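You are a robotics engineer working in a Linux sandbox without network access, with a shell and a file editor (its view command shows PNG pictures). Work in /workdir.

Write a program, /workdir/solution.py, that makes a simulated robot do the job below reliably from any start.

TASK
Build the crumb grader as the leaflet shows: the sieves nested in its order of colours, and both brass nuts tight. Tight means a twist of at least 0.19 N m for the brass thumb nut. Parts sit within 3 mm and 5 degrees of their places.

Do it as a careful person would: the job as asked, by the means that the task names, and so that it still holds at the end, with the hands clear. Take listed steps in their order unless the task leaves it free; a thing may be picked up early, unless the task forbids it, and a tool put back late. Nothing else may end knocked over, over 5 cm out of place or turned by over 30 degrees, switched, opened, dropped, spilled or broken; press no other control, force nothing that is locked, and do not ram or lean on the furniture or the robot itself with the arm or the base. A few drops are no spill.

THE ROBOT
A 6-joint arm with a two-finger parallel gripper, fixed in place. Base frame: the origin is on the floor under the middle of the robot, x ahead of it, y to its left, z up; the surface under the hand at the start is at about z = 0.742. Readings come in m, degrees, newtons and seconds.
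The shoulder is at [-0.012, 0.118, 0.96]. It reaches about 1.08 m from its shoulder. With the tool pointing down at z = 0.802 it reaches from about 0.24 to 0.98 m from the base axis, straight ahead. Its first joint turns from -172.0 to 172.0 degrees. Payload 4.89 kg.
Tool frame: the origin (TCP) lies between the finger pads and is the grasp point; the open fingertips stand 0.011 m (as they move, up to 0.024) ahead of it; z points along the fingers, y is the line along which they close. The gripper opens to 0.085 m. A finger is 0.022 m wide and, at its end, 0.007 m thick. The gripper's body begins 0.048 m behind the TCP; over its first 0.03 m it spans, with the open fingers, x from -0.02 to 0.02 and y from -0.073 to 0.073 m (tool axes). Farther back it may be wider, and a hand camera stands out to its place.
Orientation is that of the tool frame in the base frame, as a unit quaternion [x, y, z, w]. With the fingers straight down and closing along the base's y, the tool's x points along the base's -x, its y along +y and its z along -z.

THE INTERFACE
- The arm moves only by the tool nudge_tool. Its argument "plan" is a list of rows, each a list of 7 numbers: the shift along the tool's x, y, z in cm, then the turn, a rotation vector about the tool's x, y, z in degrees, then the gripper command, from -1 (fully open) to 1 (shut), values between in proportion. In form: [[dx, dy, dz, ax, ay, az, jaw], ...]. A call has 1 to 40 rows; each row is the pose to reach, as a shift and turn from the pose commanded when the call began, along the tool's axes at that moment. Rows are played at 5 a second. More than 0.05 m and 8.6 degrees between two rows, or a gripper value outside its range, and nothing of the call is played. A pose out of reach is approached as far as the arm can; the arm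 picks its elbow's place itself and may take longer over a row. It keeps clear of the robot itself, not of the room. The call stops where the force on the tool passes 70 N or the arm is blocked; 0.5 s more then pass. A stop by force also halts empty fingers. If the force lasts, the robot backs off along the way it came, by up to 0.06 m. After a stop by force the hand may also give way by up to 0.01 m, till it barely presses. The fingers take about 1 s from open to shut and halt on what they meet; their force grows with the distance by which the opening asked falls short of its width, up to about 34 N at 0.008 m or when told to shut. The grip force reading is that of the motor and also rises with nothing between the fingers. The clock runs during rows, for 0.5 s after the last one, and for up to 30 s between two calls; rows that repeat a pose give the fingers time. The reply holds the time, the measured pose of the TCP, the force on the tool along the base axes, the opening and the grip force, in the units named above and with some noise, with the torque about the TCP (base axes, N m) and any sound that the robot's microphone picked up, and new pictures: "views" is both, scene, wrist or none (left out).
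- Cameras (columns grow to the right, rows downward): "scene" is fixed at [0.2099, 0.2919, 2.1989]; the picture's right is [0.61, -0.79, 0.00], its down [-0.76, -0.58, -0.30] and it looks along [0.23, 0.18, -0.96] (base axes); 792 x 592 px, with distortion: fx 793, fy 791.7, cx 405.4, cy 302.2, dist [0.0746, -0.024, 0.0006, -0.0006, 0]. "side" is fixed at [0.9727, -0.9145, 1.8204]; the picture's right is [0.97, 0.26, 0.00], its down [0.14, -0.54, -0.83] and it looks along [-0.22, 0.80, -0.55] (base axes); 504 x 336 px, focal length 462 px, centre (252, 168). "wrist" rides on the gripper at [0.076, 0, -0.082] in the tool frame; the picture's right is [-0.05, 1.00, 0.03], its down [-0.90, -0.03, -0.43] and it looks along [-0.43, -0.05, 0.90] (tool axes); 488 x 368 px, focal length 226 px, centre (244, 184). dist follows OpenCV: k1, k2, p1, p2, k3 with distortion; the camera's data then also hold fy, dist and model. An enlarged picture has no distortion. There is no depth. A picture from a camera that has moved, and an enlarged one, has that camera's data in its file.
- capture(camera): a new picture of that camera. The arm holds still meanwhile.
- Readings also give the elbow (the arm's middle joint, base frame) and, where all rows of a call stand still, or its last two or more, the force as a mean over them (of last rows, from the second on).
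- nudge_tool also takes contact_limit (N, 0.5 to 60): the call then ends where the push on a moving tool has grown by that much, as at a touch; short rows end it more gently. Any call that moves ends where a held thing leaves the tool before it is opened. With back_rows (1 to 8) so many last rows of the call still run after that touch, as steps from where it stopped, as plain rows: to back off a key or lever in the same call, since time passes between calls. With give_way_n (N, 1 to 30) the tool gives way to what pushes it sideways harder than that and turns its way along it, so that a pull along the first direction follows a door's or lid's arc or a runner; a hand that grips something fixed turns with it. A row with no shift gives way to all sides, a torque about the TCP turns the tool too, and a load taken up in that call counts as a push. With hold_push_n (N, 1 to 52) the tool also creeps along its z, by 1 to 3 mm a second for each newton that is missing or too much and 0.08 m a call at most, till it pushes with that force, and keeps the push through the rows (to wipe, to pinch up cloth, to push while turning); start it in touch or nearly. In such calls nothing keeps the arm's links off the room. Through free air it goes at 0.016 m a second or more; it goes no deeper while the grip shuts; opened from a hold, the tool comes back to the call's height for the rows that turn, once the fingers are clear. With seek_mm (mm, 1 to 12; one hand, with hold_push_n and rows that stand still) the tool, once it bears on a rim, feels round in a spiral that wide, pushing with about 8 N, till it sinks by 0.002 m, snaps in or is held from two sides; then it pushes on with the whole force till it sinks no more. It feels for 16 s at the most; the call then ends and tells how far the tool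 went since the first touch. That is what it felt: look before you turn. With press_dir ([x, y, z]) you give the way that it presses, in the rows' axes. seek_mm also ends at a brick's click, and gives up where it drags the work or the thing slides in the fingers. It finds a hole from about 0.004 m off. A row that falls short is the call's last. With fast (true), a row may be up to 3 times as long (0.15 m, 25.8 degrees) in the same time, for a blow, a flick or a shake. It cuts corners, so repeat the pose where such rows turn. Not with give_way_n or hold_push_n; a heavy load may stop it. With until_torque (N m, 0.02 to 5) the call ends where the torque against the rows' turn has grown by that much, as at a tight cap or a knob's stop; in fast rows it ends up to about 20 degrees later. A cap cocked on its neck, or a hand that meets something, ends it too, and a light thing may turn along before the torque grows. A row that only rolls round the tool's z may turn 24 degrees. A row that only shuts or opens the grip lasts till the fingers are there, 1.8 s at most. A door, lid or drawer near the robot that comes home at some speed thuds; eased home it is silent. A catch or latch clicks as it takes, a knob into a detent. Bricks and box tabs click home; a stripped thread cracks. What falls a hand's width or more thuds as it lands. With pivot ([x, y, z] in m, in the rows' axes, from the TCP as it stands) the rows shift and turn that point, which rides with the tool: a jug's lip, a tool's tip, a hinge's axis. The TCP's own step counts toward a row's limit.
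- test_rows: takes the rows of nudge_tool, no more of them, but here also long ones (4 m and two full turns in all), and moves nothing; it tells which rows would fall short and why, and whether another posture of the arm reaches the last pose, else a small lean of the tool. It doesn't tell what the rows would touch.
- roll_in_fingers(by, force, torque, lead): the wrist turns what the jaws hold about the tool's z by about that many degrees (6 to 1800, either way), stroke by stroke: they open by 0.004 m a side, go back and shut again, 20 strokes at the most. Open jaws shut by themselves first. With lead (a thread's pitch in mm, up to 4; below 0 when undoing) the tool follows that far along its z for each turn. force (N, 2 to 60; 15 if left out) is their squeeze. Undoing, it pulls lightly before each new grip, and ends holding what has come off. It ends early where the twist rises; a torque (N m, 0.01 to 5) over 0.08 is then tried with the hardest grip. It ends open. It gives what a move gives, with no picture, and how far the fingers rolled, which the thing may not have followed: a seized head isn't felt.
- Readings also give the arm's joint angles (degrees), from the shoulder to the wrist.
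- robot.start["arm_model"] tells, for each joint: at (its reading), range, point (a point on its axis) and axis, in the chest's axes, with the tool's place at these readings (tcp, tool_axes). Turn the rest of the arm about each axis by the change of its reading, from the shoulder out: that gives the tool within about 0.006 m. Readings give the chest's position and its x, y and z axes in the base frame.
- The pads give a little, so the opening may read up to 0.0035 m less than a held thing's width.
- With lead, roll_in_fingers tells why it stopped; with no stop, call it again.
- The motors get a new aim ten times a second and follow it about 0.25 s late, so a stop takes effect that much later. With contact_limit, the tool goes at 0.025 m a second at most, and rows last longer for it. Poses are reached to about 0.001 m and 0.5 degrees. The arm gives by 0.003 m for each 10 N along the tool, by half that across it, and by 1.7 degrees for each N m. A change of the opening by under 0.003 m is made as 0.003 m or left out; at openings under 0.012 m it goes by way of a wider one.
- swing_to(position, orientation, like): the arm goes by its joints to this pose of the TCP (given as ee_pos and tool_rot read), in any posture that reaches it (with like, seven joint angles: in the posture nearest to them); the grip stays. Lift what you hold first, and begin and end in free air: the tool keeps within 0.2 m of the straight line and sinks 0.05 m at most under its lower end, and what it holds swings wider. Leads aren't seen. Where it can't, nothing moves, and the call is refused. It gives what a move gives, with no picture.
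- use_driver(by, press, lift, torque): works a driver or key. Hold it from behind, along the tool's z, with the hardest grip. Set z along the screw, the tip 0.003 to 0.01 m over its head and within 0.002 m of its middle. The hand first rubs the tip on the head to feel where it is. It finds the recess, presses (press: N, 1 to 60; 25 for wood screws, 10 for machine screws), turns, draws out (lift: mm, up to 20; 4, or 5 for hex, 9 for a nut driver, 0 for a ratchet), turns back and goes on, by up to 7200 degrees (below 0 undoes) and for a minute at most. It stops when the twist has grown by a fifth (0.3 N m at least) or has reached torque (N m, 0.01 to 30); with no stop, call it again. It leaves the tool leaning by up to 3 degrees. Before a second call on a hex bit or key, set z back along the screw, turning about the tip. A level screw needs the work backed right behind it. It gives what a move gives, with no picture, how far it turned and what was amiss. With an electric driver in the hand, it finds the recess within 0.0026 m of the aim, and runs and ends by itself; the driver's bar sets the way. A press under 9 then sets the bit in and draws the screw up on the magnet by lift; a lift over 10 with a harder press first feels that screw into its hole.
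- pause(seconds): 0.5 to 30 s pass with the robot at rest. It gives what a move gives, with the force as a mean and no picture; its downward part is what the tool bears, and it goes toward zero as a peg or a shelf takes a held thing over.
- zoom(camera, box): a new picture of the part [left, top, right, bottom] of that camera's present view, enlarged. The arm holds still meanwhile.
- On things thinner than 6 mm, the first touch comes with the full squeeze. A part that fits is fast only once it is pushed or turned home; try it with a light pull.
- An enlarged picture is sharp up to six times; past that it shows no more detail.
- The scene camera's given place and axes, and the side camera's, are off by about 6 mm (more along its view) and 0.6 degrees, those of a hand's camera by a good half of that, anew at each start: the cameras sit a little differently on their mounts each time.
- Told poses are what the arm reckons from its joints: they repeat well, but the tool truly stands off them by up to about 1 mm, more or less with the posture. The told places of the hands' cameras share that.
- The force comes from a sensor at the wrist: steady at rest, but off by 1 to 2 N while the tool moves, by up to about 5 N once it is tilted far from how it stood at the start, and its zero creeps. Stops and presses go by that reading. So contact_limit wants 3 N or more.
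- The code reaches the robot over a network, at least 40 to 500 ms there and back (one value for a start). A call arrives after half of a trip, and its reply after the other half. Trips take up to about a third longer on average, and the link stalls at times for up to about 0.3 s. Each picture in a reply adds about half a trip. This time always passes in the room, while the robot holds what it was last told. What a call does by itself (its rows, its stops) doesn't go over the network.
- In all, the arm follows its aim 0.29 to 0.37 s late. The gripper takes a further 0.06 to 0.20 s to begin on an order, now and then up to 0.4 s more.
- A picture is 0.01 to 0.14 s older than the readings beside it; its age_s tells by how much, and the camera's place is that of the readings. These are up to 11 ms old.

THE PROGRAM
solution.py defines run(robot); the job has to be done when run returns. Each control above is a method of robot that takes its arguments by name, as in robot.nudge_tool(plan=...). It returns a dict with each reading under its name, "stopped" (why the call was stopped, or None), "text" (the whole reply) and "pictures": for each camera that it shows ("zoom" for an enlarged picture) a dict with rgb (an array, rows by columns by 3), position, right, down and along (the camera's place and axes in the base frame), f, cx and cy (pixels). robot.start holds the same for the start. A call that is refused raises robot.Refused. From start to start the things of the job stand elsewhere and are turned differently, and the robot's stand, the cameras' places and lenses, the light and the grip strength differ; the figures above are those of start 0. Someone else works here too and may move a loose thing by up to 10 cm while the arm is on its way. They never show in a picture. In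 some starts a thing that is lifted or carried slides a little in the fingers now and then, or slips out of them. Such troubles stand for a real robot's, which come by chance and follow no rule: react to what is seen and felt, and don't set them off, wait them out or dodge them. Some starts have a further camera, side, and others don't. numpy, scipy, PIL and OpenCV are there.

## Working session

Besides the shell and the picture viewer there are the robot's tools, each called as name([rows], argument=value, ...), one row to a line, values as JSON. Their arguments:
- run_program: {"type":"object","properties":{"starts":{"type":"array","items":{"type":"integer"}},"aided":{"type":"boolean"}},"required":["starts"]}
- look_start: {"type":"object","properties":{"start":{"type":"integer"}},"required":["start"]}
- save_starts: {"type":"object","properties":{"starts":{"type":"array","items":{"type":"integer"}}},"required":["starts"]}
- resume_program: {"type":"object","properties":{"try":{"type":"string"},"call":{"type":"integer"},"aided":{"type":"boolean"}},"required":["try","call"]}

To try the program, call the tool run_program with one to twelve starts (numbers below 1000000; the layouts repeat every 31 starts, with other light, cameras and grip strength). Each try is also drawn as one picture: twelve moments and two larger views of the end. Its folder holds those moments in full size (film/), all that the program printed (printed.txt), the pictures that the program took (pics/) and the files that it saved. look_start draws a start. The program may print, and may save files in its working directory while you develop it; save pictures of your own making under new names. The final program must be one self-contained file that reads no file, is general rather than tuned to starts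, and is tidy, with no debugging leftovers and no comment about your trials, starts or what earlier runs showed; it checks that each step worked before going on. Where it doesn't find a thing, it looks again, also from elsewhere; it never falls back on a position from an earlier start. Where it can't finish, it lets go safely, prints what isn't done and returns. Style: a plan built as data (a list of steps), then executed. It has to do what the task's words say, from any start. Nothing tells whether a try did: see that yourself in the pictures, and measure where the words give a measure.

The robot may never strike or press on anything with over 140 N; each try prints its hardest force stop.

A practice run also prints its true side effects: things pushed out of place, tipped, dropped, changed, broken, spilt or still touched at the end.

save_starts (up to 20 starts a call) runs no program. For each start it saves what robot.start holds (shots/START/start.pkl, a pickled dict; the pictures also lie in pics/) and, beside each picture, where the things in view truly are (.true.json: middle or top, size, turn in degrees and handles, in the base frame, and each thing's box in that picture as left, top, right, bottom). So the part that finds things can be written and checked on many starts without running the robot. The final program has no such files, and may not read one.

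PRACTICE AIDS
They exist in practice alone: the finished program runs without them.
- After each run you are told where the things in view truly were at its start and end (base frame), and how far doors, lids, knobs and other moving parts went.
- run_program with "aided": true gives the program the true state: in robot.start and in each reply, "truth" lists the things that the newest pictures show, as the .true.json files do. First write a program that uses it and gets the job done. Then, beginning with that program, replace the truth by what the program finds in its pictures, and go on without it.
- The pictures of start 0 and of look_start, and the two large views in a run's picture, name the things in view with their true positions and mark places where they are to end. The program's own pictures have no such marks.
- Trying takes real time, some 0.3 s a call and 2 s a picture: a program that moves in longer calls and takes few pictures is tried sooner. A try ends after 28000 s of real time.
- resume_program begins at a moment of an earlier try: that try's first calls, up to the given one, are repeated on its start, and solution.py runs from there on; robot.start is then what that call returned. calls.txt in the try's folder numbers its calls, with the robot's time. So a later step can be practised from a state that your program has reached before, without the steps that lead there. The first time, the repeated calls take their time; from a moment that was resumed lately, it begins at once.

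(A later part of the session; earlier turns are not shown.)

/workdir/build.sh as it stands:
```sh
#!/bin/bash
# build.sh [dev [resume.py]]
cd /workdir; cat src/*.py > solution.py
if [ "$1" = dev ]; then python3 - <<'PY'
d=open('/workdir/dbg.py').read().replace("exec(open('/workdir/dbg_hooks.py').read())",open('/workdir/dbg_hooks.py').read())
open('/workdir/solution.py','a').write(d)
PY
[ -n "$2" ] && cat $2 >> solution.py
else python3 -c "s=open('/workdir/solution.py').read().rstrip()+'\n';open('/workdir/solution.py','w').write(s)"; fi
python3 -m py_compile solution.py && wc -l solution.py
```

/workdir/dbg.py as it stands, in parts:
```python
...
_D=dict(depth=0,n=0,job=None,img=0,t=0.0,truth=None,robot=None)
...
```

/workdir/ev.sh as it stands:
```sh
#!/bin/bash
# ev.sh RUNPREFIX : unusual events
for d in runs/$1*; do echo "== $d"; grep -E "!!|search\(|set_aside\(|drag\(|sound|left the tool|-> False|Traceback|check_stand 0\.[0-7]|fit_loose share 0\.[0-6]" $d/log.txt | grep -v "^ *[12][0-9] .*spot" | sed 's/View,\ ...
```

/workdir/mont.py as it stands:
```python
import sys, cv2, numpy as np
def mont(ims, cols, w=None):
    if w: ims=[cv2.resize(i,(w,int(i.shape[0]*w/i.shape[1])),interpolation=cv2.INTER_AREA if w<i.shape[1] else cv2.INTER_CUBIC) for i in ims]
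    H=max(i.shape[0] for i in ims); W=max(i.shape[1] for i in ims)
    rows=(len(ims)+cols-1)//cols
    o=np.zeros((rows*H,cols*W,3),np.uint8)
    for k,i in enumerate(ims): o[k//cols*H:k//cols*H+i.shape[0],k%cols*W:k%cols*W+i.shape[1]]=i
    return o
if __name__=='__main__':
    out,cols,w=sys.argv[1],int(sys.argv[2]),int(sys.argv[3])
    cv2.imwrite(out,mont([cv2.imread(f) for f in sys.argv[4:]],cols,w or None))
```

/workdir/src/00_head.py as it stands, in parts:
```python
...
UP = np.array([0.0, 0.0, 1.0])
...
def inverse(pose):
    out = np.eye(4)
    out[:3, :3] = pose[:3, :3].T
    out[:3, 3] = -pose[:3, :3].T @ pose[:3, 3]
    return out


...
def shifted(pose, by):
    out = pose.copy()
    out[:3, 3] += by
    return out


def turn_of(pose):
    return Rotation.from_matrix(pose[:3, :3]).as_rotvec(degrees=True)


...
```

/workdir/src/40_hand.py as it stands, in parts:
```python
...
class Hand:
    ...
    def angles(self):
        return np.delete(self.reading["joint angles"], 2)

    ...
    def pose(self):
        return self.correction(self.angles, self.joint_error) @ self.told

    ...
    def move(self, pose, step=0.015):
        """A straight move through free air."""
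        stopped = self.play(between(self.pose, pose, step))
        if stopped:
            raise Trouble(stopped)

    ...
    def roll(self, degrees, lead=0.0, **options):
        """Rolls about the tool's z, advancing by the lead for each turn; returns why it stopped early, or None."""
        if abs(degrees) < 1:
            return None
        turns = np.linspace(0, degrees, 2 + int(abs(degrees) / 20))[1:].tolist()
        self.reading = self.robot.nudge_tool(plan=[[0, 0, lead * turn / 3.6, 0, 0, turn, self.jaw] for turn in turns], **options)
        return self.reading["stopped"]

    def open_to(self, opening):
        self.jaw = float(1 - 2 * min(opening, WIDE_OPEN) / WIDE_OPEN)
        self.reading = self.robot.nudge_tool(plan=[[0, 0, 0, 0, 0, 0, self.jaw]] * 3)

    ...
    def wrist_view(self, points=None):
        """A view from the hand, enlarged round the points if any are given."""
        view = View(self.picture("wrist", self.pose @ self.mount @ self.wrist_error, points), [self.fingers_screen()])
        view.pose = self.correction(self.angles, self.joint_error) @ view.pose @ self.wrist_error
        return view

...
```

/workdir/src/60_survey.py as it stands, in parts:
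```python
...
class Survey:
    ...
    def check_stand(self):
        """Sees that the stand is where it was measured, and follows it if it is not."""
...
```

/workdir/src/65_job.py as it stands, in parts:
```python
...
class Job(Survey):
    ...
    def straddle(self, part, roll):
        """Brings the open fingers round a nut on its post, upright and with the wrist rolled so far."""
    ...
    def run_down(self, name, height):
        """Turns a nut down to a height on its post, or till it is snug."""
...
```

run_program(starts=[1,4,6,7,37,38], aided=true)

```text
start 1: the program ran to its end; ended at 93 s after 43 calls; force stops 0; side effects: none; picture: runs/020_start1/film.png
truly, at the start (base frame, m): sieve stand middle [0.423, 0.481, 0.821], turned -164.0 degrees; bottom pan middle [0.421, 0.232, 0.758], turned -105.0 degrees; blue sieve middle [0.264, 0.586, 0.758], turned -62.0 degrees; green sieve middle [0.655, -0.017, 0.758], turned 98.0 degrees; yellow sieve middle [0.466, 0.85, 0.758], turned 154.0 degrees; red sieve middle [0.751, 0.18, 0.758], turned 15.0 degrees; sieve lid middle [0.136, 0.689, 0.759], turned -127.0 degrees; clamp bar middle [0.367, 0.722, 0.748], turned -121.0 degrees; brass thumb nut middle [0.648, 0.232, 0.753], turned 133.0 degrees; brass thumb nut middle [0.853, 0.436, 0.753], turned -74.0 degrees; grader leaflet middle [0.672, 0.637, 0.88], turned -51.0 degrees
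truly, at the end (base frame, m): sieve stand middle [0.428, 0.462, 0.821], turned -164.0 degrees; bottom pan middle [0.421, 0.232, 0.758], turned -105.0 degrees; blue sieve middle [0.264, 0.586, 0.758], turned -62.0 degrees; green sieve middle [0.655, -0.017, 0.758], turned 98.0 degrees; yellow sieve middle [0.466, 0.85, 0.758], turned 154.0 degrees; red sieve middle [0.751, 0.18, 0.758], turned 15.0 degrees; sieve lid middle [0.136, 0.689, 0.759], turned -127.0 degrees; clamp bar middle [0.367, 0.722, 0.748], turned -121.0 degrees; brass thumb nut middle [0.648, 0.232, 0.753], turned 133.0 degrees; brass thumb nut middle [0.853, 0.436, 0.753], turned -74.0 degrees; grader leaflet middle [0.672, 0.637, 0.88], turned -51.0 degrees
push [-0.1, 0.2, 4.1, 5.4, 5.9, 5.7, 6.1, 6.7, 6.1, 5.6, 4.6, 5.3]

start 4: the program ran to its end; ended at 91 s after 43 calls; force stops 0; side effects: none; picture: runs/020_start4/film.png
truly, at the start (base frame, m): sieve stand middle [0.624, 0.009, 0.826], turned 69.0 degrees; bottom pan middle [0.628, 0.197, 0.764], turned -70.0 degrees; blue sieve middle [0.483, 0.542, 0.764], turned -81.0 degrees; green sieve middle [0.83, 0.233, 0.764], turned 33.0 degrees; yellow sieve middle [0.656, -0.385, 0.764], turned 79.0 degrees; red sieve middle [0.518, -0.169, 0.764], turned -170.0 degrees; sieve lid middle [0.93, -0.416, 0.764], turned 104.0 degrees; clamp bar middle [0.917, 0.43, 0.754], turned -122.0 degrees; brass thumb nut middle [0.696, -0.231, 0.758], turned 105.0 degrees; brass thumb nut middle [0.73, -0.124, 0.758], turned -63.0 degrees
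truly, at the end (base frame, m): sieve stand middle [0.606, 0.016, 0.826], turned 69.0 degrees; bottom pan middle [0.628, 0.197, 0.764], turned -70.0 degrees; blue sieve middle [0.483, 0.542, 0.764], turned -81.0 degrees; green sieve middle [0.83, 0.233, 0.764], turned 33.0 degrees; yellow sieve middle [0.656, -0.385, 0.764], turned 79.0 degrees; red sieve middle [0.518, -0.169, 0.764], turned -170.0 degrees; sieve lid middle [0.93, -0.416, 0.764], turned 104.0 degrees; clamp bar middle [0.917, 0.43, 0.754], turned -122.0 degrees; brass thumb nut middle [0.696, -0.231, 0.758], turned 105.0 degrees; brass thumb nut middle [0.73, -0.124, 0.758], turned -63.0 degrees; grader leaflet middle [0.898, -0.049, 0.89], turned -86.0 degrees
push [-0.6, -0.6, 7.7, 12.7, 12.6, 15.3, 13.6, 15.6, 12.7, 11.1, 11.4, 10.6]

start 6: the program ran to its end; ended at 101 s after 43 calls; force stops 0; side effects: none; picture: runs/020_start6/film.png
truly, at the start (base frame, m): sieve stand middle [0.733, 0.101, 0.83], turned 82.0 degrees; bottom pan middle [0.697, -0.085, 0.764], turned -98.0 degrees; blue sieve middle [0.549, -0.142, 0.764], turned -68.0 degrees; green sieve middle [0.573, 0.187, 0.764], turned 69.0 degrees; yellow sieve middle [0.624, 0.57, 0.764], turned 173.0 degrees; red sieve middle [0.742, 0.355, 0.764], turned 123.0 degrees; sieve lid middle [0.691, -0.353, 0.764], turned 30.0 degrees; clamp bar middle [0.799, 0.502, 0.754], turned -28.0 degrees; brass thumb nut middle [0.867, -0.368, 0.758], turned 20.0 degrees; brass thumb nut middle [0.805, -0.061, 0.758], turned 45.0 degrees
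truly, at the end (base frame, m): sieve stand middle [0.716, 0.103, 0.83], turned 82.0 degrees; bottom pan middle [0.697, -0.085, 0.764], turned -98.0 degrees; blue sieve middle [0.549, -0.142, 0.764], turned -68.0 degrees; green sieve middle [0.573, 0.187, 0.764], turned 69.0 degrees; yellow sieve middle [0.624, 0.57, 0.764], turned 173.0 degrees; red sieve middle [0.742, 0.355, 0.764], turned 123.0 degrees; sieve lid middle [0.691, -0.353, 0.764], turned 30.0 degrees; clamp bar middle [0.799, 0.502, 0.754], turned -28.0 degrees; brass thumb nut middle [0.867, -0.368, 0.758], turned 20.0 degrees; brass thumb nut middle [0.805, -0.061, 0.758], turned 45.0 degrees; grader leaflet middle [0.977, 0.108, 0.888], turned -95.0 degrees
push [-0.0, 0.2, 0.5, 3.1, 3.2, 2.8, 3.5, 3.9, 3.9, 3.6, 3.5, 3.4]

start 7: the program ran to its end; ended at 92 s after 43 calls; force stops 0; side effects: none; picture: runs/020_start7/film.png
truly, at the start (base frame, m): sieve stand middle [0.768, 0.06, 0.828], turned -84.0 degrees; bottom pan middle [0.909, -0.099, 0.762], turned -177.0 degrees; blue sieve middle [0.74, 0.492, 0.762], turned -75.0 degrees; green sieve middle [1.023, -0.432, 0.762], turned 79.0 degrees; yellow sieve middle [0.786, -0.302, 0.762], turned 55.0 degrees; red sieve middle [0.859, 0.292, 0.762], turned 97.0 degrees; sieve lid middle [0.707, 0.219, 0.763], turned -78.0 degrees; clamp bar middle [0.998, 0.276, 0.752], turned -122.0 degrees; brass thumb nut middle [0.942, 0.112, 0.756], turned 132.0 degrees; brass thumb nut middle [0.887, -0.441, 0.756], turned -33.0 degrees
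truly, at the end (base frame, m): sieve stand middle [0.75, 0.058, 0.828], turned -85.0 degrees; bottom pan middle [0.909, -0.099, 0.762], turned -177.0 degrees; blue sieve middle [0.74, 0.492, 0.762], turned -75.0 degrees; green sieve middle [1.023, -0.432, 0.762], turned 79.0 degrees; yellow sieve middle [0.786, -0.302, 0.762], turned 55.0 degrees; red sieve middle [0.859, 0.292, 0.762], turned 97.0 degrees; sieve lid middle [0.707, 0.219, 0.763], turned -78.0 degrees; clamp bar middle [0.998, 0.276, 0.752], turned -122.0 degrees; brass thumb nut middle [0.942, 0.112, 0.756], turned 132.0 degrees; brass thumb nut middle [0.887, -0.441, 0.756], turned -33.0 degrees; grader leaflet middle [1.097, -0.028, 0.874], turned -87.0 degrees
push [0.1, 1.0, 3.0, 4.0, 4.4, 4.2, 4.1, 4.1, 4.4, 3.7, 4.1, 4.0]

start 37: the program ran to its end; ended at 102 s after 43 calls; force stops 0; side effects: none; picture: runs/020_start37/film.png
truly, at the start (base frame, m): sieve stand middle [0.733, 0.101, 0.83], turned 82.0 degrees; bottom pan middle [0.697, -0.085, 0.764], turned -98.0 degrees; blue sieve middle [0.549, -0.142, 0.764], turned -68.0 degrees; green sieve middle [0.573, 0.187, 0.764], turned 69.0 degrees; yellow sieve middle [0.624, 0.57, 0.764], turned 173.0 degrees; red sieve middle [0.742, 0.355, 0.764], turned 123.0 degrees; sieve lid middle [0.691, -0.353, 0.764], turned 30.0 degrees; clamp bar middle [0.799, 0.502, 0.754], turned -28.0 degrees; brass thumb nut middle [0.867, -0.368, 0.758], turned 20.0 degrees; brass thumb nut middle [0.805, -0.061, 0.758], turned 45.0 degrees
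truly, at the end (base frame, m): sieve stand middle [0.715, 0.103, 0.83], turned 82.0 degrees; bottom pan middle [0.697, -0.085, 0.764], turned -98.0 degrees; blue sieve middle [0.549, -0.142, 0.764], turned -68.0 degrees; green sieve middle [0.573, 0.187, 0.764], turned 69.0 degrees; yellow sieve middle [0.624, 0.57, 0.764], turned 173.0 degrees; red sieve middle [0.742, 0.355, 0.764], turned 123.0 degrees; sieve lid middle [0.691, -0.353, 0.764], turned 30.0 degrees; clamp bar middle [0.799, 0.502, 0.754], turned -28.0 degrees; brass thumb nut middle [0.867, -0.368, 0.758], turned 20.0 degrees; brass thumb nut middle [0.805, -0.061, 0.758], turned 45.0 degrees; grader leaflet middle [0.977, 0.108, 0.888], turned -95.0 degrees
push [0.1, 0.1, 0.1, 6.7, 13.6, 12.3, 15.3, 17.5, 16.9, 15.7, 16.9, 15.8]

start 38: the program ran to its end; ended at 106 s after 43 calls; force stops 0; side effects: none; picture: runs/020_start38/film.png
truly, at the start (base frame, m): sieve stand middle [0.768, 0.06, 0.828], turned -84.0 degrees; bottom pan middle [0.909, -0.098, 0.762], turned -177.0 degrees; blue sieve middle [0.74, 0.493, 0.762], turned -75.0 degrees; green sieve middle [1.023, -0.432, 0.762], turned 79.0 degrees; yellow sieve middle [0.786, -0.302, 0.762], turned 55.0 degrees; red sieve middle [0.859, 0.292, 0.762], turned 97.0 degrees; sieve lid middle [0.706, 0.219, 0.763], turned -78.0 degrees; clamp bar middle [0.998, 0.276, 0.752], turned -122.0 degrees; brass thumb nut middle [0.942, 0.112, 0.756], turned 132.0 degrees; brass thumb nut middle [0.887, -0.441, 0.756], turned -33.0 degrees
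truly, at the end (base frame, m): sieve stand middle [0.75, 0.058, 0.828], turned -85.0 degrees; bottom pan middle [0.909, -0.098, 0.762], turned -177.0 degrees; blue sieve middle [0.74, 0.493, 0.762], turned -75.0 degrees; green sieve middle [1.023, -0.432, 0.762], turned 79.0 degrees; yellow sieve middle [0.786, -0.302, 0.762], turned 55.0 degrees; red sieve middle [0.859, 0.292, 0.762], turned 97.0 degrees; sieve lid middle [0.706, 0.219, 0.763], turned -78.0 degrees; clamp bar middle [0.998, 0.276, 0.752], turned -122.0 degrees; brass thumb nut middle [0.942, 0.112, 0.756], turned 132.0 degrees; brass thumb nut middle [0.887, -0.441, 0.756], turned -33.0 degrees; grader leaflet middle [1.097, -0.028, 0.874], turned -87.0 degrees
push [0.1, 0.1, 1.5, 7.5, 11.3, 11.3, 11.3, 10.8, 11.0, 10.7, 10.4, 11.6]
```

```bash
cd /workdir; cat > r1.py <<'E'
RESUME='/workdir/runs/019_start6/state_336.pkl'
def tr():
    T=_D['truth']; T=T['things'] if isinstance(T,dict) else T
    return ' '.join('%s z%.1f y%.0f'%(t['name'][-5:],1000*t['centre'][2],t['yaw']) for t in T if t['name'] in('sieve stand','brass thumb nut'))
def resumed(job):
    hand=job.hand; mm=job.stand.shape.mm
    for n,h in (('first nut',157),('second nut',157.2),('first nut',150),('second nut',150)): job.run_down(n,h*mm)
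    for n in ('second nut','first nut'):
        part=job.parts[n]
        job.straddle(part,-120); base=hand.reading['torque'][2]
        hand.open_to(0)
        print(n,'base',base,hand.reading['torque'],hand.reading['contact_force'])
        for k in range(12):
            hand.roll(15,part.shape.lead); t=[hand.reading['torque'][2]]
            for _ in range(3): t.append(hand.robot.pause(seconds=0.5)['torque'][2])
            hand.wrist_view()
            print(15*k+15,t,hand.reading['contact_force'],tr())
        hand.open_to(part.shape.gap)
E
./build.sh dev r1.py; grep -h roll_in runs/016*/printed.txt | cut -c1-330 | sed "s/'lead': [^,]*, //; s/ F \[.*mean force/ /" | tail -8
```

```text
1824 solution.py
 425 1023.3 . roll_in_fingers {'by': 180, 'torque': 0.26} z921.3 : [0.02, 0.21, 0.49] / fingers rolled: 1.0 / strokes: 2 / stopped: the twist at the wrist rose to the torque asked for
 427 1036.3 . roll_in_fingers {'by': 180, 'torque': 0.26} z921.2 : [0.34, 0.3, 0.41] / fingers rolled: 1.0 / strokes: 2 / stopped: the twist at the wrist rose to the torque asked for
 429 1049.0 . roll_in_fingers {'by': 180, 'torque': 0.26} z921.2 : [0.15, 0.3, 0.4] / fingers rolled: 1.0 / strokes: 2 / stopped: the twist at the wrist rose to the torque asked for
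```

resume_program(try="runs/019_start6", call=336, aided=true)

```text
start 6: the program ran to its end; ended at 972 s after 125 calls; force stops 0; side effects: wj thumb1 is still touched; picture: runs/021_start6/film.png
truly, at the start (base frame, m): sieve stand middle [0.733, 0.101, 0.83], turned 82.0 degrees; bottom pan middle [0.697, -0.085, 0.764], turned -98.0 degrees; blue sieve middle [0.549, -0.142, 0.764], turned -68.0 degrees; green sieve middle [0.573, 0.187, 0.764], turned 69.0 degrees; yellow sieve middle [0.624, 0.57, 0.764], turned 173.0 degrees; red sieve middle [0.742, 0.355, 0.764], turned 123.0 degrees; sieve lid middle [0.691, -0.353, 0.764], turned 30.0 degrees; clamp bar middle [0.799, 0.502, 0.754], turned -28.0 degrees; brass thumb nut middle [0.867, -0.368, 0.758], turned 20.0 degrees; brass thumb nut middle [0.805, -0.061, 0.758], turned 45.0 degrees
truly, at the end (base frame, m): sieve stand middle [0.78, -0.005, 0.83], turned -35.0 degrees; bottom pan middle [0.78, -0.005, 0.781], turned -112.0 degrees; blue sieve middle [0.779, -0.005, 0.805], turned -122.0 degrees; green sieve middle [0.78, -0.005, 0.828], turned -16.0 degrees; yellow sieve middle [0.78, -0.004, 0.852], turned 38.0 degrees; red sieve middle [0.781, -0.005, 0.875], turned 18.0 degrees; sieve lid middle [0.78, -0.004, 0.899], turned -54.0 degrees; clamp bar middle [0.78, -0.004, 0.898], turned 145.0 degrees; brass thumb nut middle [0.836, -0.045, 0.912], turned -84.0 degrees; brass thumb nut middle [0.724, 0.034, 0.913], turned -2.0 degrees; grader leaflet middle [1.003, 0.105, 0.888], turned -93.0 degrees
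second nut base 0.05 [0.04, 0.19, 0.03] [0.5, -1.1, -0.4]
15 [0.16, 0.09, 0.08, 0.08] [-0.8, -0.4, 0.6] stand z830.0 y81 b nut z912.0 y32 b nut z913.0 y159
30 [0.2, 0.06, 0.06, 0.06] [2.1, -0.5, -0.3] stand z830.0 y81 b nut z912.0 y32 b nut z913.0 y144
45 [0.25, 0.08, 0.12, 0.15] [-3.0, 0.2, 3.1] stand z830.0 y81 b nut z912.0 y32 b nut z913.0 y129
60 [0.18, 0.02, -0.06, -0.02] [1.7, -1.3, 0.4] stand z830.0 y80 b nut z912.0 y31 b nut z913.0 y114
75 [0.29, -0.1, 0.06, 0.2] [-0.9, -0.2, 3.9] stand z830.0 y67 b nut z912.0 y18 b nut z913.0 y100
90 [0.31, 0.15, -0.13, 0.11] [-3.5, 1.8, 5.7] stand z830.0 y52 b nut z912.0 y3 b nut z913.0 y85
105 [0.2, 0.1, 0.17, 0.11] [-0.8, -0.6, 2.6] stand z830.0 y37 b nut z912.0 y-12 b nut z913.0 y70
120 [0.27, 0.02, -0.14, 0.08] [1.7, -0.4, 2.8] stand z830.0 y23 b nut z912.0 y-26 b nut z913.0 y56
135 [0.17, 0.22, -0.01, -0.14] [-0.1, -1.8, 3.5] stand z830.0 y8 b nut z912.0 y-41 b nut z913.0 y41
150 [0.23, 0.07, 0.29, -0.08] [-0.1, -0.5, 0.1] stand z830.0 y-6 b nut z912.0 y-55 b nut z913.0 y27
165 [0.38, 0.04, 0.11, -0.03] [3.8, 0.4, -0.4] stand z830.0 y-21 b nut z912.0 y-70 b nut z913.0 y12
180 [0.21, 0.15, 0.16, 0.22] [-0.9, -1.3, 4.0] stand z830.0 y-35 b nut z912.0 y-84 b nut z913.0 y-2
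```

```bash
cd /workdir && for d in runs/019*; do echo $d $(grep hold_push $d/log.txt | head -1 | sed 's/.* g \([0-9.]*\).*/\1/') $(grep "SAVED before tighten" $d/log.txt | head -1); done; cat > mkr.sh <<'E'
#!/bin/bash
# mkr.sh body.py statepath
(echo "RESUME='/workdir/$2'"; cat <<'F'
def tr():
    T=_D['truth']; T=T['things'] if isinstance(T,dict) else T
    s=[t['yaw'] for t in T if t['name']=='sieve stand'][0]
    return 'stand %.0f nuts %s'%(s,[(t['yaw']-s)%360 for t in T if t['name']=='brass thumb nut'])
F
cat $1) > r1.py; ./build.sh dev r1.py
E
chmod +x mkr.sh; cat > b_curve.py <<'E'
def resumed(job):
    hand=job.hand; mm=job.stand.shape.mm
    for n,h in (('first nut',157),('second nut',157.2),('first nut',150),('second nut',150)): job.run_down(n,h*mm)
    part=job.parts['second nut']
    job.straddle(part,-150); hand.wrist_view(); print(tr())
    for th in (.08,.08,.12,.12,.16,.16,.2,.2,.25,.25,.3,.3,.35,.35,.4,.4,.5,.5,.6,.7,.8,1.0):
        if hand.angles[5]>120: hand.roll(-150-hand.angles[5])
        hand.open_to(0); base=hand.reading['torque'][2]; a=hand.angles[5]
        hand.reading=hand.robot.nudge_tool(plan=[[0,0,0,0,0,1.0*k,1] for k in range(1,25)],until_torque=th)
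        r=hand.reading; hand.wrist_view()
        print(th,'base',base,'rolled %.1f'%(hand.angles[5]-a),bool(r['stopped']),r['torque'],r['contact_force'],tr())
        hand.open_to(part.shape.gap)
E
./mkr.sh b_curve.py runs/019_start6/state_336.pkl
```

```text
runs/019_start1 30.9 331 673.6 SAVED before tighten
runs/019_start2 59.7 314 670.2 SAVED before tighten
runs/019_start3 42.1 324 812.9 SAVED before tighten
runs/019_start4 48.7 314 688.6 SAVED before tighten
runs/019_start5 34.5 350 722.4 SAVED before tighten
runs/019_start6 66.0 336 786.4 SAVED before tighten
runs/019_start7 83.5 346 741.3 SAVED before tighten
runs/019_start8 48.5 310 675.3 SAVED before tighten
1823 solution.py
```

resume_program(try="runs/019_start6", call=336, aided=true)

```text
start 6: the program ran to its end; ended at 1100 s after 152 calls; force stops 0; side effects: the hand isn't clear of wj stand; picture: runs/022_start6/film.png
truly, at the start (base frame, m): sieve stand middle [0.733, 0.101, 0.83], turned 82.0 degrees; bottom pan middle [0.697, -0.085, 0.764], turned -98.0 degrees; blue sieve middle [0.549, -0.142, 0.764], turned -68.0 degrees; green sieve middle [0.573, 0.187, 0.764], turned 69.0 degrees; yellow sieve middle [0.624, 0.57, 0.764], turned 173.0 degrees; red sieve middle [0.742, 0.355, 0.764], turned 123.0 degrees; sieve lid middle [0.691, -0.353, 0.764], turned 30.0 degrees; clamp bar middle [0.799, 0.502, 0.754], turned -28.0 degrees; brass thumb nut middle [0.867, -0.368, 0.758], turned 20.0 degrees; brass thumb nut middle [0.805, -0.061, 0.758], turned 45.0 degrees
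truly, at the end (base frame, m): sieve stand middle [0.69, -0.027, 0.83], turned -116.0 degrees; bottom pan middle [0.69, -0.027, 0.781], turned 167.0 degrees; blue sieve middle [0.689, -0.027, 0.805], turned 157.0 degrees; green sieve middle [0.69, -0.027, 0.828], turned -97.0 degrees; yellow sieve middle [0.691, -0.027, 0.852], turned -43.0 degrees; red sieve middle [0.69, -0.028, 0.875], turned -63.0 degrees; sieve lid middle [0.691, -0.027, 0.899], turned -136.0 degrees; clamp bar middle [0.691, -0.027, 0.898], turned 64.0 degrees; brass thumb nut middle [0.659, -0.089, 0.912], turned -179.0 degrees; brass thumb nut middle [0.72, 0.034, 0.913], turned -68.0 degrees; grader leaflet middle [0.998, 0.106, 0.888], turned -93.0 degrees
stand 82 nuts [296.0, 95.0]
0.08 base 0.03 rolled 0.4 True [0.0, -0.06, -0.02] [-0.9, 0.1, 0.6] stand 82 nuts [296.0, 95.0]
0.08 base 0.04 rolled 0.5 True [0.04, 0.02, -0.03] [0.1, -0.3, 0.1] stand 82 nuts [296.0, 95.0]
0.12 base 0.04 rolled 0.6 True [0.04, -0.03, -0.07] [0.3, -0.1, -0.2] stand 82 nuts [296.0, 94.0]
0.12 base 0.02 rolled 0.5 True [0.05, -0.01, -0.07] [0.5, -0.3, -0.1] stand 82 nuts [296.0, 94.0]
0.16 base 0.02 rolled 11.7 True [0.11, 0.27, -0.03] [-0.1, -0.2, 0.3] stand 81 nuts [297.0, 83.0]
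0.16 base 0.03 rolled 1.6 True [0.12, -0.08, -0.06] [-1.7, -0.6, 1.4] stand 81 nuts [297.0, 82.0]
0.2 base 0.02 rolled 17.6 True [0.09, 0.2, -0.04] [1.9, -0.9, -0.2] stand 81 nuts [297.0, 65.0]
0.2 base 0.03 rolled 6.7 True [0.0, 0.1, -0.05] [-1.7, 0.0, 1.1] stand 81 nuts [297.0, 58.0]
0.25 base -0.01 rolled 11.8 True [0.02, -0.29, 0.13] [-3.0, -0.3, 0.5] stand 80 nuts [296.0, 48.0]
0.25 base 0.16 rolled 1.0 True [-0.09, -0.2, -0.12] [2.5, -0.1, -0.5] stand 79 nuts [297.0, 48.0]
0.3 base 0.16 rolled 1.6 True [0.15, 0.58, -0.01] [-1.4, -0.2, 3.6] stand 78 nuts [296.0, 48.0]
0.3 base 0.11 rolled 1.7 True [0.14, 0.34, -0.12] [4.0, -0.7, -0.5] stand 76 nuts [297.0, 48.0]
0.35 base -0.08 rolled 2.3 True [0.09, 0.62, -0.02] [-0.5, 0.3, 2.4] stand 74 nuts [297.0, 48.0]
0.35 base 0.12 rolled 23.7 False [0.34, 0.49, 0.27] [0.2, 0.7, 0.1] stand 52 nuts [297.0, 48.0]
0.4 base -0.03 rolled 8.3 True [-0.02, -0.32, -0.03] [1.5, -0.8, -0.3] stand 44 nuts [297.0, 48.0]
0.4 base -0.05 rolled 23.2 False [0.44, 0.34, 0.29] [1.2, 0.3, -0.1] stand 22 nuts [297.0, 48.0]
0.5 base 0.13 rolled 24.0 False [0.62, 0.09, 0.24] [1.8, 0.2, -0.1] stand -1 nuts [297.0, 48.0]
0.5 base 0.01 rolled 23.7 False [-0.08, -0.05, 0.38] [1.3, 3.4, 0.4] stand -23 nuts [297.0, 48.0]
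0.6 base 0.07 rolled 23.2 False [-0.16, -0.02, 0.42] [4.2, 0.6, -0.3] stand -46 nuts [297.0, 48.0]
0.7 base 0.1 rolled 23.3 False [0.07, -0.59, 0.35] [2.3, -0.2, -0.5] stand -69 nuts [297.0, 48.0]
0.8 base 0.06 rolled 23.7 False [-0.08, 0.52, 0.31] [3.1, 1.2, -0.3] stand -92 nuts [297.0, 48.0]
1.0 base 0.11 rolled 24.3 False [-0.12, -0.51, 0.27] [3.1, -0.4, -0.1] stand -116 nuts [297.0, 48.0]
```

```bash
cd /workdir && cat > b_curve.py <<'E'
def resumed(job):
    hand=job.hand; mm=job.stand.shape.mm
    for n,h in (('first nut',157),('second nut',157.2),('first nut',150),('second nut',150)): job.run_down(n,h*mm)
    for name,push in (('second nut',12),('first nut',22)):
      part=job.parts[name]
      job.straddle(part,-150); hand.wrist_view(); print(push,tr())
      for th in (.16,.2,.25,.25,.3,.3,.35,.35,.4,.4,.45,.5,.5,.6,.7,.8):
        hand.open_to(0); base=hand.reading['torque'][2]; a=hand.angles[5]; z=hand.pose[2,3]
        hand.reading=hand.robot.nudge_tool(plan=[[0,0,0,0,0,0,1]]*6+[[0,0,0,0,0,1.5*k,1] for k in range(1,15)],until_torque=th,hold_push_n=push)
        r=hand.reading; hand.wrist_view()
        print(th,'base',base,'rolled %.1f dz%.1f'%(hand.angles[5]-a,1000*(hand.pose[2,3]-z)),(r['stopped'] or '')[11:28],r['torque'],r['contact_force'],tr())
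        hand.move(shifted(hand.pose,(z-hand.pose[2,3])*UP))
        hand.open_to(part.shape.gap)
        P=job.stand.pose; job.check_stand()
        if abs(turn_of(inverse(P)@job.stand.pose)[2])>8: break
E
./mkr.sh b_curve.py runs/019_start6/state_336.pkl
```

```text
1826 solution.py
```

resume_program(try="runs/019_start6", call=336, aided=true)

```text
start 6: the program ran to its end; ended at 1202 s after 236 calls; force stops 0; side effects: none; picture: runs/023_start6/film.png
truly, at the start (base frame, m): sieve stand middle [0.733, 0.101, 0.83], turned 82.0 degrees; bottom pan middle [0.697, -0.085, 0.764], turned -98.0 degrees; blue sieve middle [0.549, -0.142, 0.764], turned -68.0 degrees; green sieve middle [0.573, 0.187, 0.764], turned 69.0 degrees; yellow sieve middle [0.624, 0.57, 0.764], turned 173.0 degrees; red sieve middle [0.742, 0.355, 0.764], turned 123.0 degrees; sieve lid middle [0.691, -0.353, 0.764], turned 30.0 degrees; clamp bar middle [0.799, 0.502, 0.754], turned -28.0 degrees; brass thumb nut middle [0.867, -0.368, 0.758], turned 20.0 degrees; brass thumb nut middle [0.805, -0.061, 0.758], turned 45.0 degrees
truly, at the end (base frame, m): sieve stand middle [0.771, 0.105, 0.83], turned 38.0 degrees; bottom pan middle [0.771, 0.104, 0.781], turned -38.0 degrees; blue sieve middle [0.771, 0.104, 0.805], turned -49.0 degrees; green sieve middle [0.771, 0.105, 0.828], turned 58.0 degrees; yellow sieve middle [0.77, 0.105, 0.852], turned 112.0 degrees; red sieve middle [0.771, 0.106, 0.875], turned 92.0 degrees; sieve lid middle [0.771, 0.105, 0.899], turned 19.0 degrees; clamp bar middle [0.771, 0.105, 0.898], turned -142.0 degrees; brass thumb nut middle [0.825, 0.147, 0.912], turned -118.0 degrees; brass thumb nut middle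 [0.717, 0.062, 0.913], turned 87.0 degrees; grader leaflet middle [0.987, 0.106, 0.888], turned -96.0 degrees

0.3 base 0.01 rolled 1.0 dz0.1 row 9: the torque [0.07, -0.62, 0.05] [-2.8, -0.7, 0.4] stand 80 nuts [296.0, 48.0]
0.3 base -0.01 rolled 0.9 dz-0.0 row 9: the torque [0.05, -0.57, 0.02] [-2.4, -0.5, 0.9] stand 79 nuts [297.0, 48.0]
0.35 base -0.06 rolled 1.1 dz-0.0 row 9: the torque [0.08, 0.22, -0.15] [3.9, -0.6, -0.2] stand 78 nuts [297.0, 49.0]
0.35 base 0.13 rolled 1.5 dz-0.0 row 9: the torque [-0.02, -0.65, -0.09] [-0.2, -0.2, 0.0] stand 77 nuts [297.0, 48.0]
0.4 base -0.11 rolled 1.4 dz0.0 row 9: the torque [-0.06, -0.39, -0.12] [2.0, -0.5, -0.5] stand 76 nuts [297.0, 48.0]
0.4 base 0.0 rolled 19.9 dz-0.1  [0.08, 0.02, 0.46] [1.2, 0.6, 9.3] stand 57 nuts [297.0, 48.0]
22 stand 57 nuts [297.0, 48.0]
0.16 base 0.0 rolled 1.4 dz-0.1 row 9: the torque [-0.11, 0.61, -0.2] [-2.0, -0.9, 5.3] stand 57 nuts [295.0, 48.0]
0.2 base -0.04 rolled 8.9 dz-0.1 row 13: the torqu [0.21, -0.51, -0.15] [-2.8, 0.6, 2.0] stand 57 nuts [287.0, 48.0]
0.25 base 0.03 rolled 2.6 dz0.0 row 9: the torque [-0.06, -0.33, -0.05] [1.5, 0.7, 0.5] stand 57 nuts [284.0, 48.0]
0.25 base 0.08 rolled 0.9 dz0.0 row 9: the torque [-0.07, -0.22, -0.18] [-0.5, 1.3, 2.2] stand 57 nuts [284.0, 48.0]
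0.3 base 0.11 rolled 16.2 dz-0.2 row 19: the torqu [0.23, 0.5, -0.2] [-2.5, -0.6, 5.7] stand 57 nuts [268.0, 48.0]
0.3 base 0.21 rolled 0.8 dz0.0 row 9: the torque [0.19, 0.04, -0.24] [-0.8, 0.0, 3.6] stand 57 nuts [268.0, 48.0]
0.35 base 0.11 rolled 1.1 dz-0.0 row 9: the torque [-0.23, -0.02, -0.08] [2.0, 0.8, 0.6] stand 57 nuts [267.0, 48.0]
0.35 base 0.1 rolled 1.2 dz-0.2 row 9: the torque [0.05, -0.44, -0.21] [-0.3, 0.4, 2.4] stand 56 nuts [267.0, 49.0]
0.4 base -0.14 rolled 1.1 dz-0.1 row 9: the torque [0.01, 0.57, -0.17] [0.4, 0.1, 3.2] stand 56 nuts [266.0, 49.0]
0.4 base 0.17 rolled 20.6 dz-0.5  [-0.22, -0.56, 0.44] [0.2, -1.1, 19.6] stand 54 nuts [247.0, 48.0]
0.45 base -0.05 rolled 14.5 dz-0.3 row 18: the torqu [0.33, 0.31, -0.27] [0.4, -0.1, 0.8] stand 51 nuts [236.0, 49.0]
0.5 base 0.01 rolled 1.4 dz-0.1 row 9: the torque [0.1, 0.37, -0.09] [2.4, 0.5, -0.1] stand 51 nuts [234.0, 48.0]
0.5 base 0.0 rolled 2.1 dz-0.1 row 9: the torque [0.21, 0.32, 0.07] [2.8, 0.1, 0.5] stand 50 nuts [233.0, 49.0]
0.6 base 0.0 rolled 20.3 dz-0.6  [0.36, 0.44, 0.46] [-3.2, -1.2, 24.0] stand 46 nuts [217.0, 48.0]
0.7 base -0.06 rolled 20.7 dz-0.2  [0.69, 0.27, 0.34] [0.4, -2.2, 22.2] stand 38 nuts [204.0, 49.0]
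0.8 base 0.02 rolled 20.8 dz-80.2  [0.1, 0.11, 0.02] [0.8, -0.7, 0.1] stand 38 nuts [204.0, 49.0]
```

```bash
cd /workdir && head -7 runs/023*/printed.txt | cut -c1-200; grep -v "^ *[0-9]* *[0-9.]* *\(\.\|settle\|feel\)" runs/015*/printed.txt | tail -62 | cut -c1-170
```

```text
12 stand 81 nuts [297.0, 103.0]
0.16 base 0.05 rolled 20.7 dz-0.1  [-0.1, 0.07, 0.13] [-2.6, -0.1, 11.5] stand 81 nuts [297.0, 82.0]
0.2 base 0.03 rolled 15.1 dz0.0 row 18: the torqu [0.14, 0.15, -0.09] [1.1, -0.8, 0.9] stand 81 nuts [297.0, 67.0]
0.25 base 0.04 rolled 19.7 dz-0.1 row 20: the torqu [0.08, 0.54, -0.04] [1.5, -0.1, 0.1] stand 81 nuts [296.0, 48.0]
0.25 base 0.09 rolled 0.8 dz-0.1 row 9: the torque [-0.05, -0.33, 0.05] [-3.5, 0.4, 2.8] stand 80 nuts [297.0, 48.0]
0.3 base 0.01 rolled 1.0 dz0.1 row 9: the torque [0.07, -0.62, 0.05] [-2.8, -0.7, 0.4] stand 80 nuts [296.0, 48.0]
0.3 base -0.01 rolled 0.9 dz-0.0 row 9: the torque [0.05, -0.57, 0.02] [-2.4, -0.5, 0.9] stand 79 nuts [297.0, 48.0]
zero [-0.08, 0.03, -0.01]
zero [-0.05, 0.05, 0.0]
zero [-0.05, -0.01, -0.02]
zero [-0.07, 0.02, 0.0]
zero [-0.03, 0.04, -0.01]
zero [-0.06, 0.04, -0.02]
-128.7 0.05; -126.6 0.01; -125.0 -0.01; -122.7 -0.02; -120.9 0.02; -118.8 -0.03; -117.0 -0.03; -114.9 0.05; -112.8 -0.02; -110.8 0.01; -108.7 0.0; -106.7 0.03; -104.8 0.0
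zero [-0.09, 0.0, -0.01]
-147.1 0.0; -145.1 0.07; -143.1 0.01; -141.2 0.08; -139.2 0.02; -137.2 0.11; -135.3 0.01; -133.4 0.11; -131.3 0.12; -129.2 0.09; -127.3 0.14; -125.3 0.08; -123.5 0.1; -12
```

```bash
cd /workdir && grep -v "^ *[0-9]* *[0-9.]* *\(\.\|settle\|feel\)" runs/015*/printed.txt | tail -3 | cut -c1-1500; echo; sed "s/'lead': [^,]*, //; s/ F \[.*mean force: \[[^]]*\]/ /" runs/016*/printed.txt | grep -v "settle\|feel\|nudge" | tail -40 | cut -c1-200
```

```text
-128.7 0.05; -126.6 0.01; -125.0 -0.01; -122.7 -0.02; -120.9 0.02; -118.8 -0.03; -117.0 -0.03; -114.9 0.05; -112.8 -0.02; -110.8 0.01; -108.7 0.0; -106.7 0.03; -104.8 0.08; -102.7 0.05; -100.7 0.06; -98.7 0.08; -96.8 0.05; -94.9 0.07; -92.8 0.09; -90.9 0.04; -88.8 0.06; -87.0 0.1; -84.9 0.12; -83.1 0.07; -81.1 0.12;  387  944.9 tight [('sieve', 0.823, -55.0, 0), ('clamp', 0.892, -54.0, 0), ('brass', 0.906, 143.0, 0), ('brass', 0.906, 139.0, 0)] q6 -81.1
zero [-0.09, 0.0, -0.01]
-147.1 0.0; -145.1 0.07; -143.1 0.01; -141.2 0.08; -139.2 0.02; -137.2 0.11; -135.3 0.01; -133.4 0.11; -131.3 0.12; -129.2 0.09; -127.3 0.14; -125.3 0.08; -123.5 0.1; -121.5 0.09; -119.3 0.12; -117.4 0.1; -115.5 0.21; -113.2 0.13; -111.4 0.09; -109.6 0.14; -107.2 0.19; -105.4 0.15; -103.5 0.19; -101.5 0.21; -99.4 0.18;  424 1009.6 tight [('sieve', 0.823, -55.0, 0), ('clamp', 0.891, -55.0, 0), ('brass', 0.906, 143.0, 0), ('brass', 0.906, 92.0, 0)] q6 -99.4

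 425 1023.3 . roll_in_fingers {'by': 180, 'torque': 0.26} z921.3  / fingers rolled: 1.0 / strokes: 2 / stopped: the twist at the wrist rose to the torque asked for
 426 1023.3 roll [('sieve', 0.823, -55.0, 0), ('clamp', 0.891, -55.0, 0), ('brass', 0.906, 143.0, 0), ('brass', 0.906, 81.0, 0)] q6 -90.7
 427 1036.3 . roll_in_fingers {'by': 180, 'torque': 0.26} z921.2  / fingers rolled: 1.0 / strokes: 2 / stopped: the twist at the wrist rose to the torque asked for
 428 1036.3 roll [('sieve', 0.823, -55.0, 0), ('clamp', 0.891, -55.0, 0), ('brass', 0.906, 143.0, 0), ('brass', 0.906, 79.0, 0)] q6 -89.3
 429 1049.0 . roll_in_fingers {'by': 180, 'torque': 0.26} z921.2  / fingers rolled: 1.0 / strokes: 2 / stopped: the twist at the wrist rose to the torque asked for
 430 1049.0 roll [('sieve', 0.823, -55.0, 0), ('clamp', 0.891, -55.0, 0), ('brass', 0.906, 143.0, 0), ('brass', 0.906, 78.0, 0)] q6 -87.9
-82 0.21; -76 0.32; -70 0.3; -65 0.25; -58 0.36; -52 0.34; -47 0.33; -40 0.16; -34 0.21; -28 0.08; -22 0.17; -17 0.28;  444 1074.2 tight [('sieve', 0.823, -55.0, 0), ('clamp', 0.891, -55.0, 0), ('bras
-10 0.15; -4 0.1; 2 -0.05; 8 -0.11; 14 0.28; 19 0.21; 26 0.24; 32 0.05; 38 0.0; 44 0.07; 50 0.34; 56 0.17;  457 1098.1 tight [('sieve', 0.823, -55.0, 0), ('clamp', 0.891, -55.0, 0), ('brass', 0.906, 1
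62 0.14; 68 0.03; 74 0.1; 80 0.3; 86 0.15; 92 0.14; 98 0.06; 104 0.08; 109 0.38; 116 0.18; 122 0.15; 128 0.04;  470 1122.2 tight [('sieve', 0.823, -55.0, 0), ('clamp', 0.891, -55.0, 0), ('brass', 0.90
 470 1122.2 END cpu 1
```

```bash
cd /workdir && grep "tight \[" runs/016*/printed.txt | sed 's/.*tight//' | cut -c1-200
```

```text
 [('sieve', 0.823, -55.0, 0), ('clamp', 0.891, -55.0, 0), ('brass', 0.906, 143.0, 0), ('brass', 0.905, 40.0, 0)] q6 -16.6
 [('sieve', 0.823, -55.0, 0), ('clamp', 0.891, -55.0, 0), ('brass', 0.906, 143.0, 0), ('brass', 0.905, 36.0, 0)] q6 55.8
 [('sieve', 0.823, -55.0, 0), ('clamp', 0.891, -55.0, 0), ('brass', 0.906, 143.0, 0), ('brass', 0.905, 33.0, 0)] q6 128.0
```

```bash
cd /workdir; cat > b_curve.py <<'E'
def resumed(job):
    hand=job.hand; mm=job.stand.shape.mm
    for n,h in (('second nut',157.6),('first nut',150),('second nut',150)): job.run_down(n,h*mm)
    for name,short,N in (('second nut',0.0045,16),('first nut',0.02,30)):
      part=job.parts[name]
      job.straddle(part,-150); hand.wrist_view(); print(short,tr(),hand.reading['torque'])
      hand.open_to(part.shape.width-short); print(hand.opening,hand.reading['grasp_force'])
      for k in range(N):
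        hand.reading=hand.robot.nudge_tool(plan=[[0,0,0,0,0,2.5*j,hand.jaw] for j in range(1,5)])
        r=hand.reading; t=[hand.robot.pause(seconds=0.5)['torque'][2] for _ in range(2)]; hand.wrist_view()
        print(10*k+10,r['torque'],t,tr(),'sound' in r['text'] and r['text'][-100:] or '')
      hand.open_to(part.shape.gap)
E
./mkr.sh b_curve.py runs/019_start4/state_314.pkl
```

```text
1823 solution.py
```

resume_program(try="runs/019_start4", call=314, aided=true)

```text
start 4: the program ran to its end; ended at 962 s after 246 calls; force stops 0; side effects: the hand isn't clear of wj stand; picture: runs/024_start4/film.png
truly, at the start (base frame, m): sieve stand middle [0.624, 0.009, 0.826], turned 69.0 degrees; bottom pan middle [0.628, 0.197, 0.764], turned -70.0 degrees; blue sieve middle [0.483, 0.542, 0.764], turned -81.0 degrees; green sieve middle [0.83, 0.233, 0.764], turned 33.0 degrees; yellow sieve middle [0.656, -0.385, 0.764], turned 79.0 degrees; red sieve middle [0.518, -0.169, 0.764], turned -170.0 degrees; sieve lid middle [0.93, -0.416, 0.764], turned 104.0 degrees; clamp bar middle [0.917, 0.43, 0.754], turned -122.0 degrees; brass thumb nut middle [0.696, -0.231, 0.758], turned 105.0 degrees; brass thumb nut middle [0.73, -0.124, 0.758], turned -63.0 degrees
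truly, at the end (base frame, m): sieve stand middle [0.624, 0.009, 0.826], turned 69.0 degrees; bottom pan middle [0.624, 0.01, 0.78], turned -23.0 degrees; blue sieve middle [0.624, 0.009, 0.802], turned 167.0 degrees; green sieve middle [0.624, 0.009, 0.824], turned 52.0 degrees; yellow sieve middle [0.624, 0.01, 0.847], turned 138.0 degrees; red sieve middle [0.624, 0.01, 0.869], turned -131.0 degrees; sieve lid middle [0.624, 0.01, 0.891], turned 123.0 degrees; clamp bar middle [0.624, 0.01, 0.89], turned -111.0 degrees; brass thumb nut middle [0.648, 0.069, 0.904], turned -94.0 degrees; brass thumb nut middle [0.601, -0.051, 0.904], turned 153.0 degrees; grader leaflet middle [0.898, -0.049, 0.89], turned -86.0 degrees

100 [-0.11, -0.13, 0.16] [0.1, 0.03] stand 69 nuts [250.0, 86.0] 
110 [-0.02, -0.07, 0.17] [0.13, 0.08] stand 69 nuts [250.0, 85.0] 
120 [0.04, -0.14, 0.25] [0.16, 0.06] stand 69 nuts [250.0, 85.0] 
130 [0.04, -0.06, 0.16] [0.03, 0.03] stand 69 nuts [250.0, 84.0] 
140 [0.01, -0.03, 0.1] [-0.01, -0.07] stand 69 nuts [250.0, 84.0] 
150 [0.06, -0.17, 0.23] [0.05, -0.01] stand 69 nuts [250.0, 84.0] 
160 [-0.01, -0.1, 0.17] [0.08, -0.02] stand 69 nuts [250.0, 84.0] 
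0.02 stand 69 nuts [250.0, 84.0] [-0.05, -0.16, 0.02]
0.0251 49.1
10 [0.06, -0.26, 0.42] [0.1, 0.09] stand 69 nuts [242.0, 84.0] 
20 [0.09, -0.25, 0.24] [-0.02, -0.12] stand 69 nuts [242.0, 84.0] 
30 [0.07, -0.07, 0.43] [0.15, 0.18] stand 69 nuts [241.0, 84.0] 
40 [-0.03, -0.05, 0.48] [0.22, 0.19] stand 69 nuts [232.0, 84.0] 
50 [0.15, 0.13, 0.55] [0.32, 0.23] stand 69 nuts [223.0, 84.0] 
60 [0.12, 0.1, 0.48] [0.24, 0.25] stand 69 nuts [214.0, 84.0] 
70 [0.12, 0.09, 0.47] [0.24, 0.22] stand 69 nuts [209.0, 84.0] 
80 [-0.05, -0.27, 0.25] [0.06, 0.06] stand 69 nuts [208.0, 84.0] 
90 [-0.02, -0.13, 0.24] [0.17, 0.1] stand 69 nuts [208.0, 84.0] 
100 [-0.01, 0.06, 0.4] [0.2, 0.19] stand 69 nuts [207.0, 84.0] 
110 [0.1, -0.11, 0.35] [0.1, 0.21] stand 69 nuts [207.0, 84.0] 
120 [-0.06, -0.1, 0.13] [-0.03, -0.13] stand 69 nuts [207.0, 84.0] 
130 [-0.17, -0.21, 0.57] [0.2, 0.36] stand 69 nuts [206.0, 84.0] 
140 [-0.21, -0.19, 0.1] [0.1, -0.11] stand 69 nuts [205.0, 84.0] 
150 [-0.03, -0.11, 0.17] [-0.02, -0.16] stand 69 nuts [205.0, 84.0] 
160 [0.03, -0.22, 0.63] [0.41, 0.26] stand 69 nuts [204.0, 84.0] 
170 [0.01, -0.13, 0.44] [0.16, 0.01] stand 69 nuts [203.0, 84.0] 
180 [0.08, -0.24, 0.19] [0.04, -0.12] stand 69 nuts [203.0, 84.0] 
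190 [0.06, -0.17, 0.52] [0.2, 0.3] stand 69 nuts [202.0, 84.0] 
200 [-0.2, 0.19, 0.41] [0.17, 0.24] stand 69 nuts [202.0, 84.0] 
210 [0.01, -0.1, 0.25] [-0.01, 0.02] stand 69 nuts [201.0, 84.0] 
220 [0.03, 0.03, 0.42] [0.16, 0.16] stand 69 nuts [201.0, 84.0] 
230 [-0.08, -0.22, 0.46] [0.23, 0.2] stand 69 nuts [200.0, 84.0] 
240 [0.01, 0.02, 0.26] [0.11, 0.07] stand 69 nuts [200.0, 84.0] 
250 [-0.03, -0.1, 0.29] [0.27, 0.19] stand 69 nuts [200.0, 84.0] 
260 [-0.14, -0.08, 0.52] [0.26, 0.13] stand 69 nuts [199.0, 84.0] 
270 [-0.03, -0.17, 0.33] [0.29, 0.08] stand 69 nuts [198.0, 84.0] 
280 [0.0, 0.03, 0.23] [0.13, 0.06] stand 69 nuts [198.0, 84.0] 
290 [0.29, -0.05, 0.53] [0.19, 0.31] stand 69 nuts [197.0, 84.0] 
300 [0.09, -0.15, 0.3] [0.05, -0.01] stand 69 nuts [197.0, 84.0]
```

```bash
cd /workdir && head -24 runs/024*/printed.txt | cut -c1-200
```

```text
0.0045 stand 69 nuts [250.0, 119.0] [-0.13, -0.18, 0.01]
0.0251 24.3
10 [-0.06, -0.2, 0.2] [0.11, 0.08] stand 69 nuts [250.0, 113.0] 
20 [0.25, -0.2, 0.05] [0.03, 0.0] stand 69 nuts [250.0, 113.0] 
30 [0.09, -0.13, 0.24] [0.07, 0.08] stand 69 nuts [250.0, 107.0] 
40 [0.07, -0.02, 0.28] [0.15, 0.1] stand 69 nuts [250.0, 98.0] 
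50 [-0.01, -0.16, 0.33] [0.2, 0.13] stand 69 nuts [250.0, 89.0] 
60 [-0.11, -0.09, 0.21] [0.08, 0.1] stand 69 nuts [250.0, 88.0] 
70 [0.01, -0.05, 0.13] [0.02, 0.04] stand 69 nuts [250.0, 88.0] 
80 [0.03, -0.14, 0.34] [0.21, 0.13] stand 69 nuts [250.0, 88.0] 
90 [-0.08, -0.19, 0.25] [0.12, 0.08] stand 69 nuts [250.0, 86.0] 
100 [-0.11, -0.13, 0.16] [0.1, 0.03] stand 69 nuts [250.0, 86.0] 
110 [-0.02, -0.07, 0.17] [0.13, 0.08] stand 69 nuts [250.0, 85.0] 
120 [0.04, -0.14, 0.25] [0.16, 0.06] stand 69 nuts [250.0, 85.0] 
130 [0.04, -0.06, 0.16] [0.03, 0.03] stand 69 nuts [250.0, 84.0] 
140 [0.01, -0.03, 0.1] [-0.01, -0.07] stand 69 nuts [250.0, 84.0] 
150 [0.06, -0.17, 0.23] [0.05, -0.01] stand 69 nuts [250.0, 84.0] 
160 [-0.01, -0.1, 0.17] [0.08, -0.02] stand 69 nuts [250.0, 84.0] 
0.02 stand 69 nuts [250.0, 84.0] [-0.05, -0.16, 0.02]
0.0251 49.1
10 [0.06, -0.26, 0.42] [0.1, 0.09] stand 69 nuts [242.0, 84.0] 
20 [0.09, -0.25, 0.24] [-0.02, -0.12] stand 69 nuts [242.0, 84.0] 
30 [0.07, -0.07, 0.43] [0.15, 0.18] stand 69 nuts [241.0, 84.0] 
40 [-0.03, -0.05, 0.48] [0.22, 0.19] stand 69 nuts [232.0, 84.0] 
```

```bash
cd /workdir
python3 - <<'E'
import json,glob
n=0
for f in sorted(glob.glob('shots/*/pics/*scene*.true.json')+glob.glob('shots/*/*scene*.true.json')):
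    T=json.load(open(f)); T=T['things'] if isinstance(T,dict) else T; n+=1
    b=[(t['name'],t['tilt']) for t in T if t.get('tilt',0)>1]
    if b: print(f,b)
print(n)
E
ls shots | tr '\n' ' '; python3 mont.py v/m.jpg 3 420 runs/019_start1/o349* $(ls runs/019_start1/o351* | head -1) $(ls runs/019_start1/o353* | head -1) runs/019_start1/o340* runs/019_start1/o371* runs/019_start7/o247*
```

```text
60
0 1 10 1000 100009 11 12 123456 13 14 15 16 17 18 19 2 20 200010 2001 21 22 23 24 25 26 27 28 29 3 30 300011 3002 31 32 33 34 35 36 37 38 39 4 400012 4003 5 500013 5004 6 600014 60005 7 700015 70006 8 800016 80007 9 900017 90008 999998 
```

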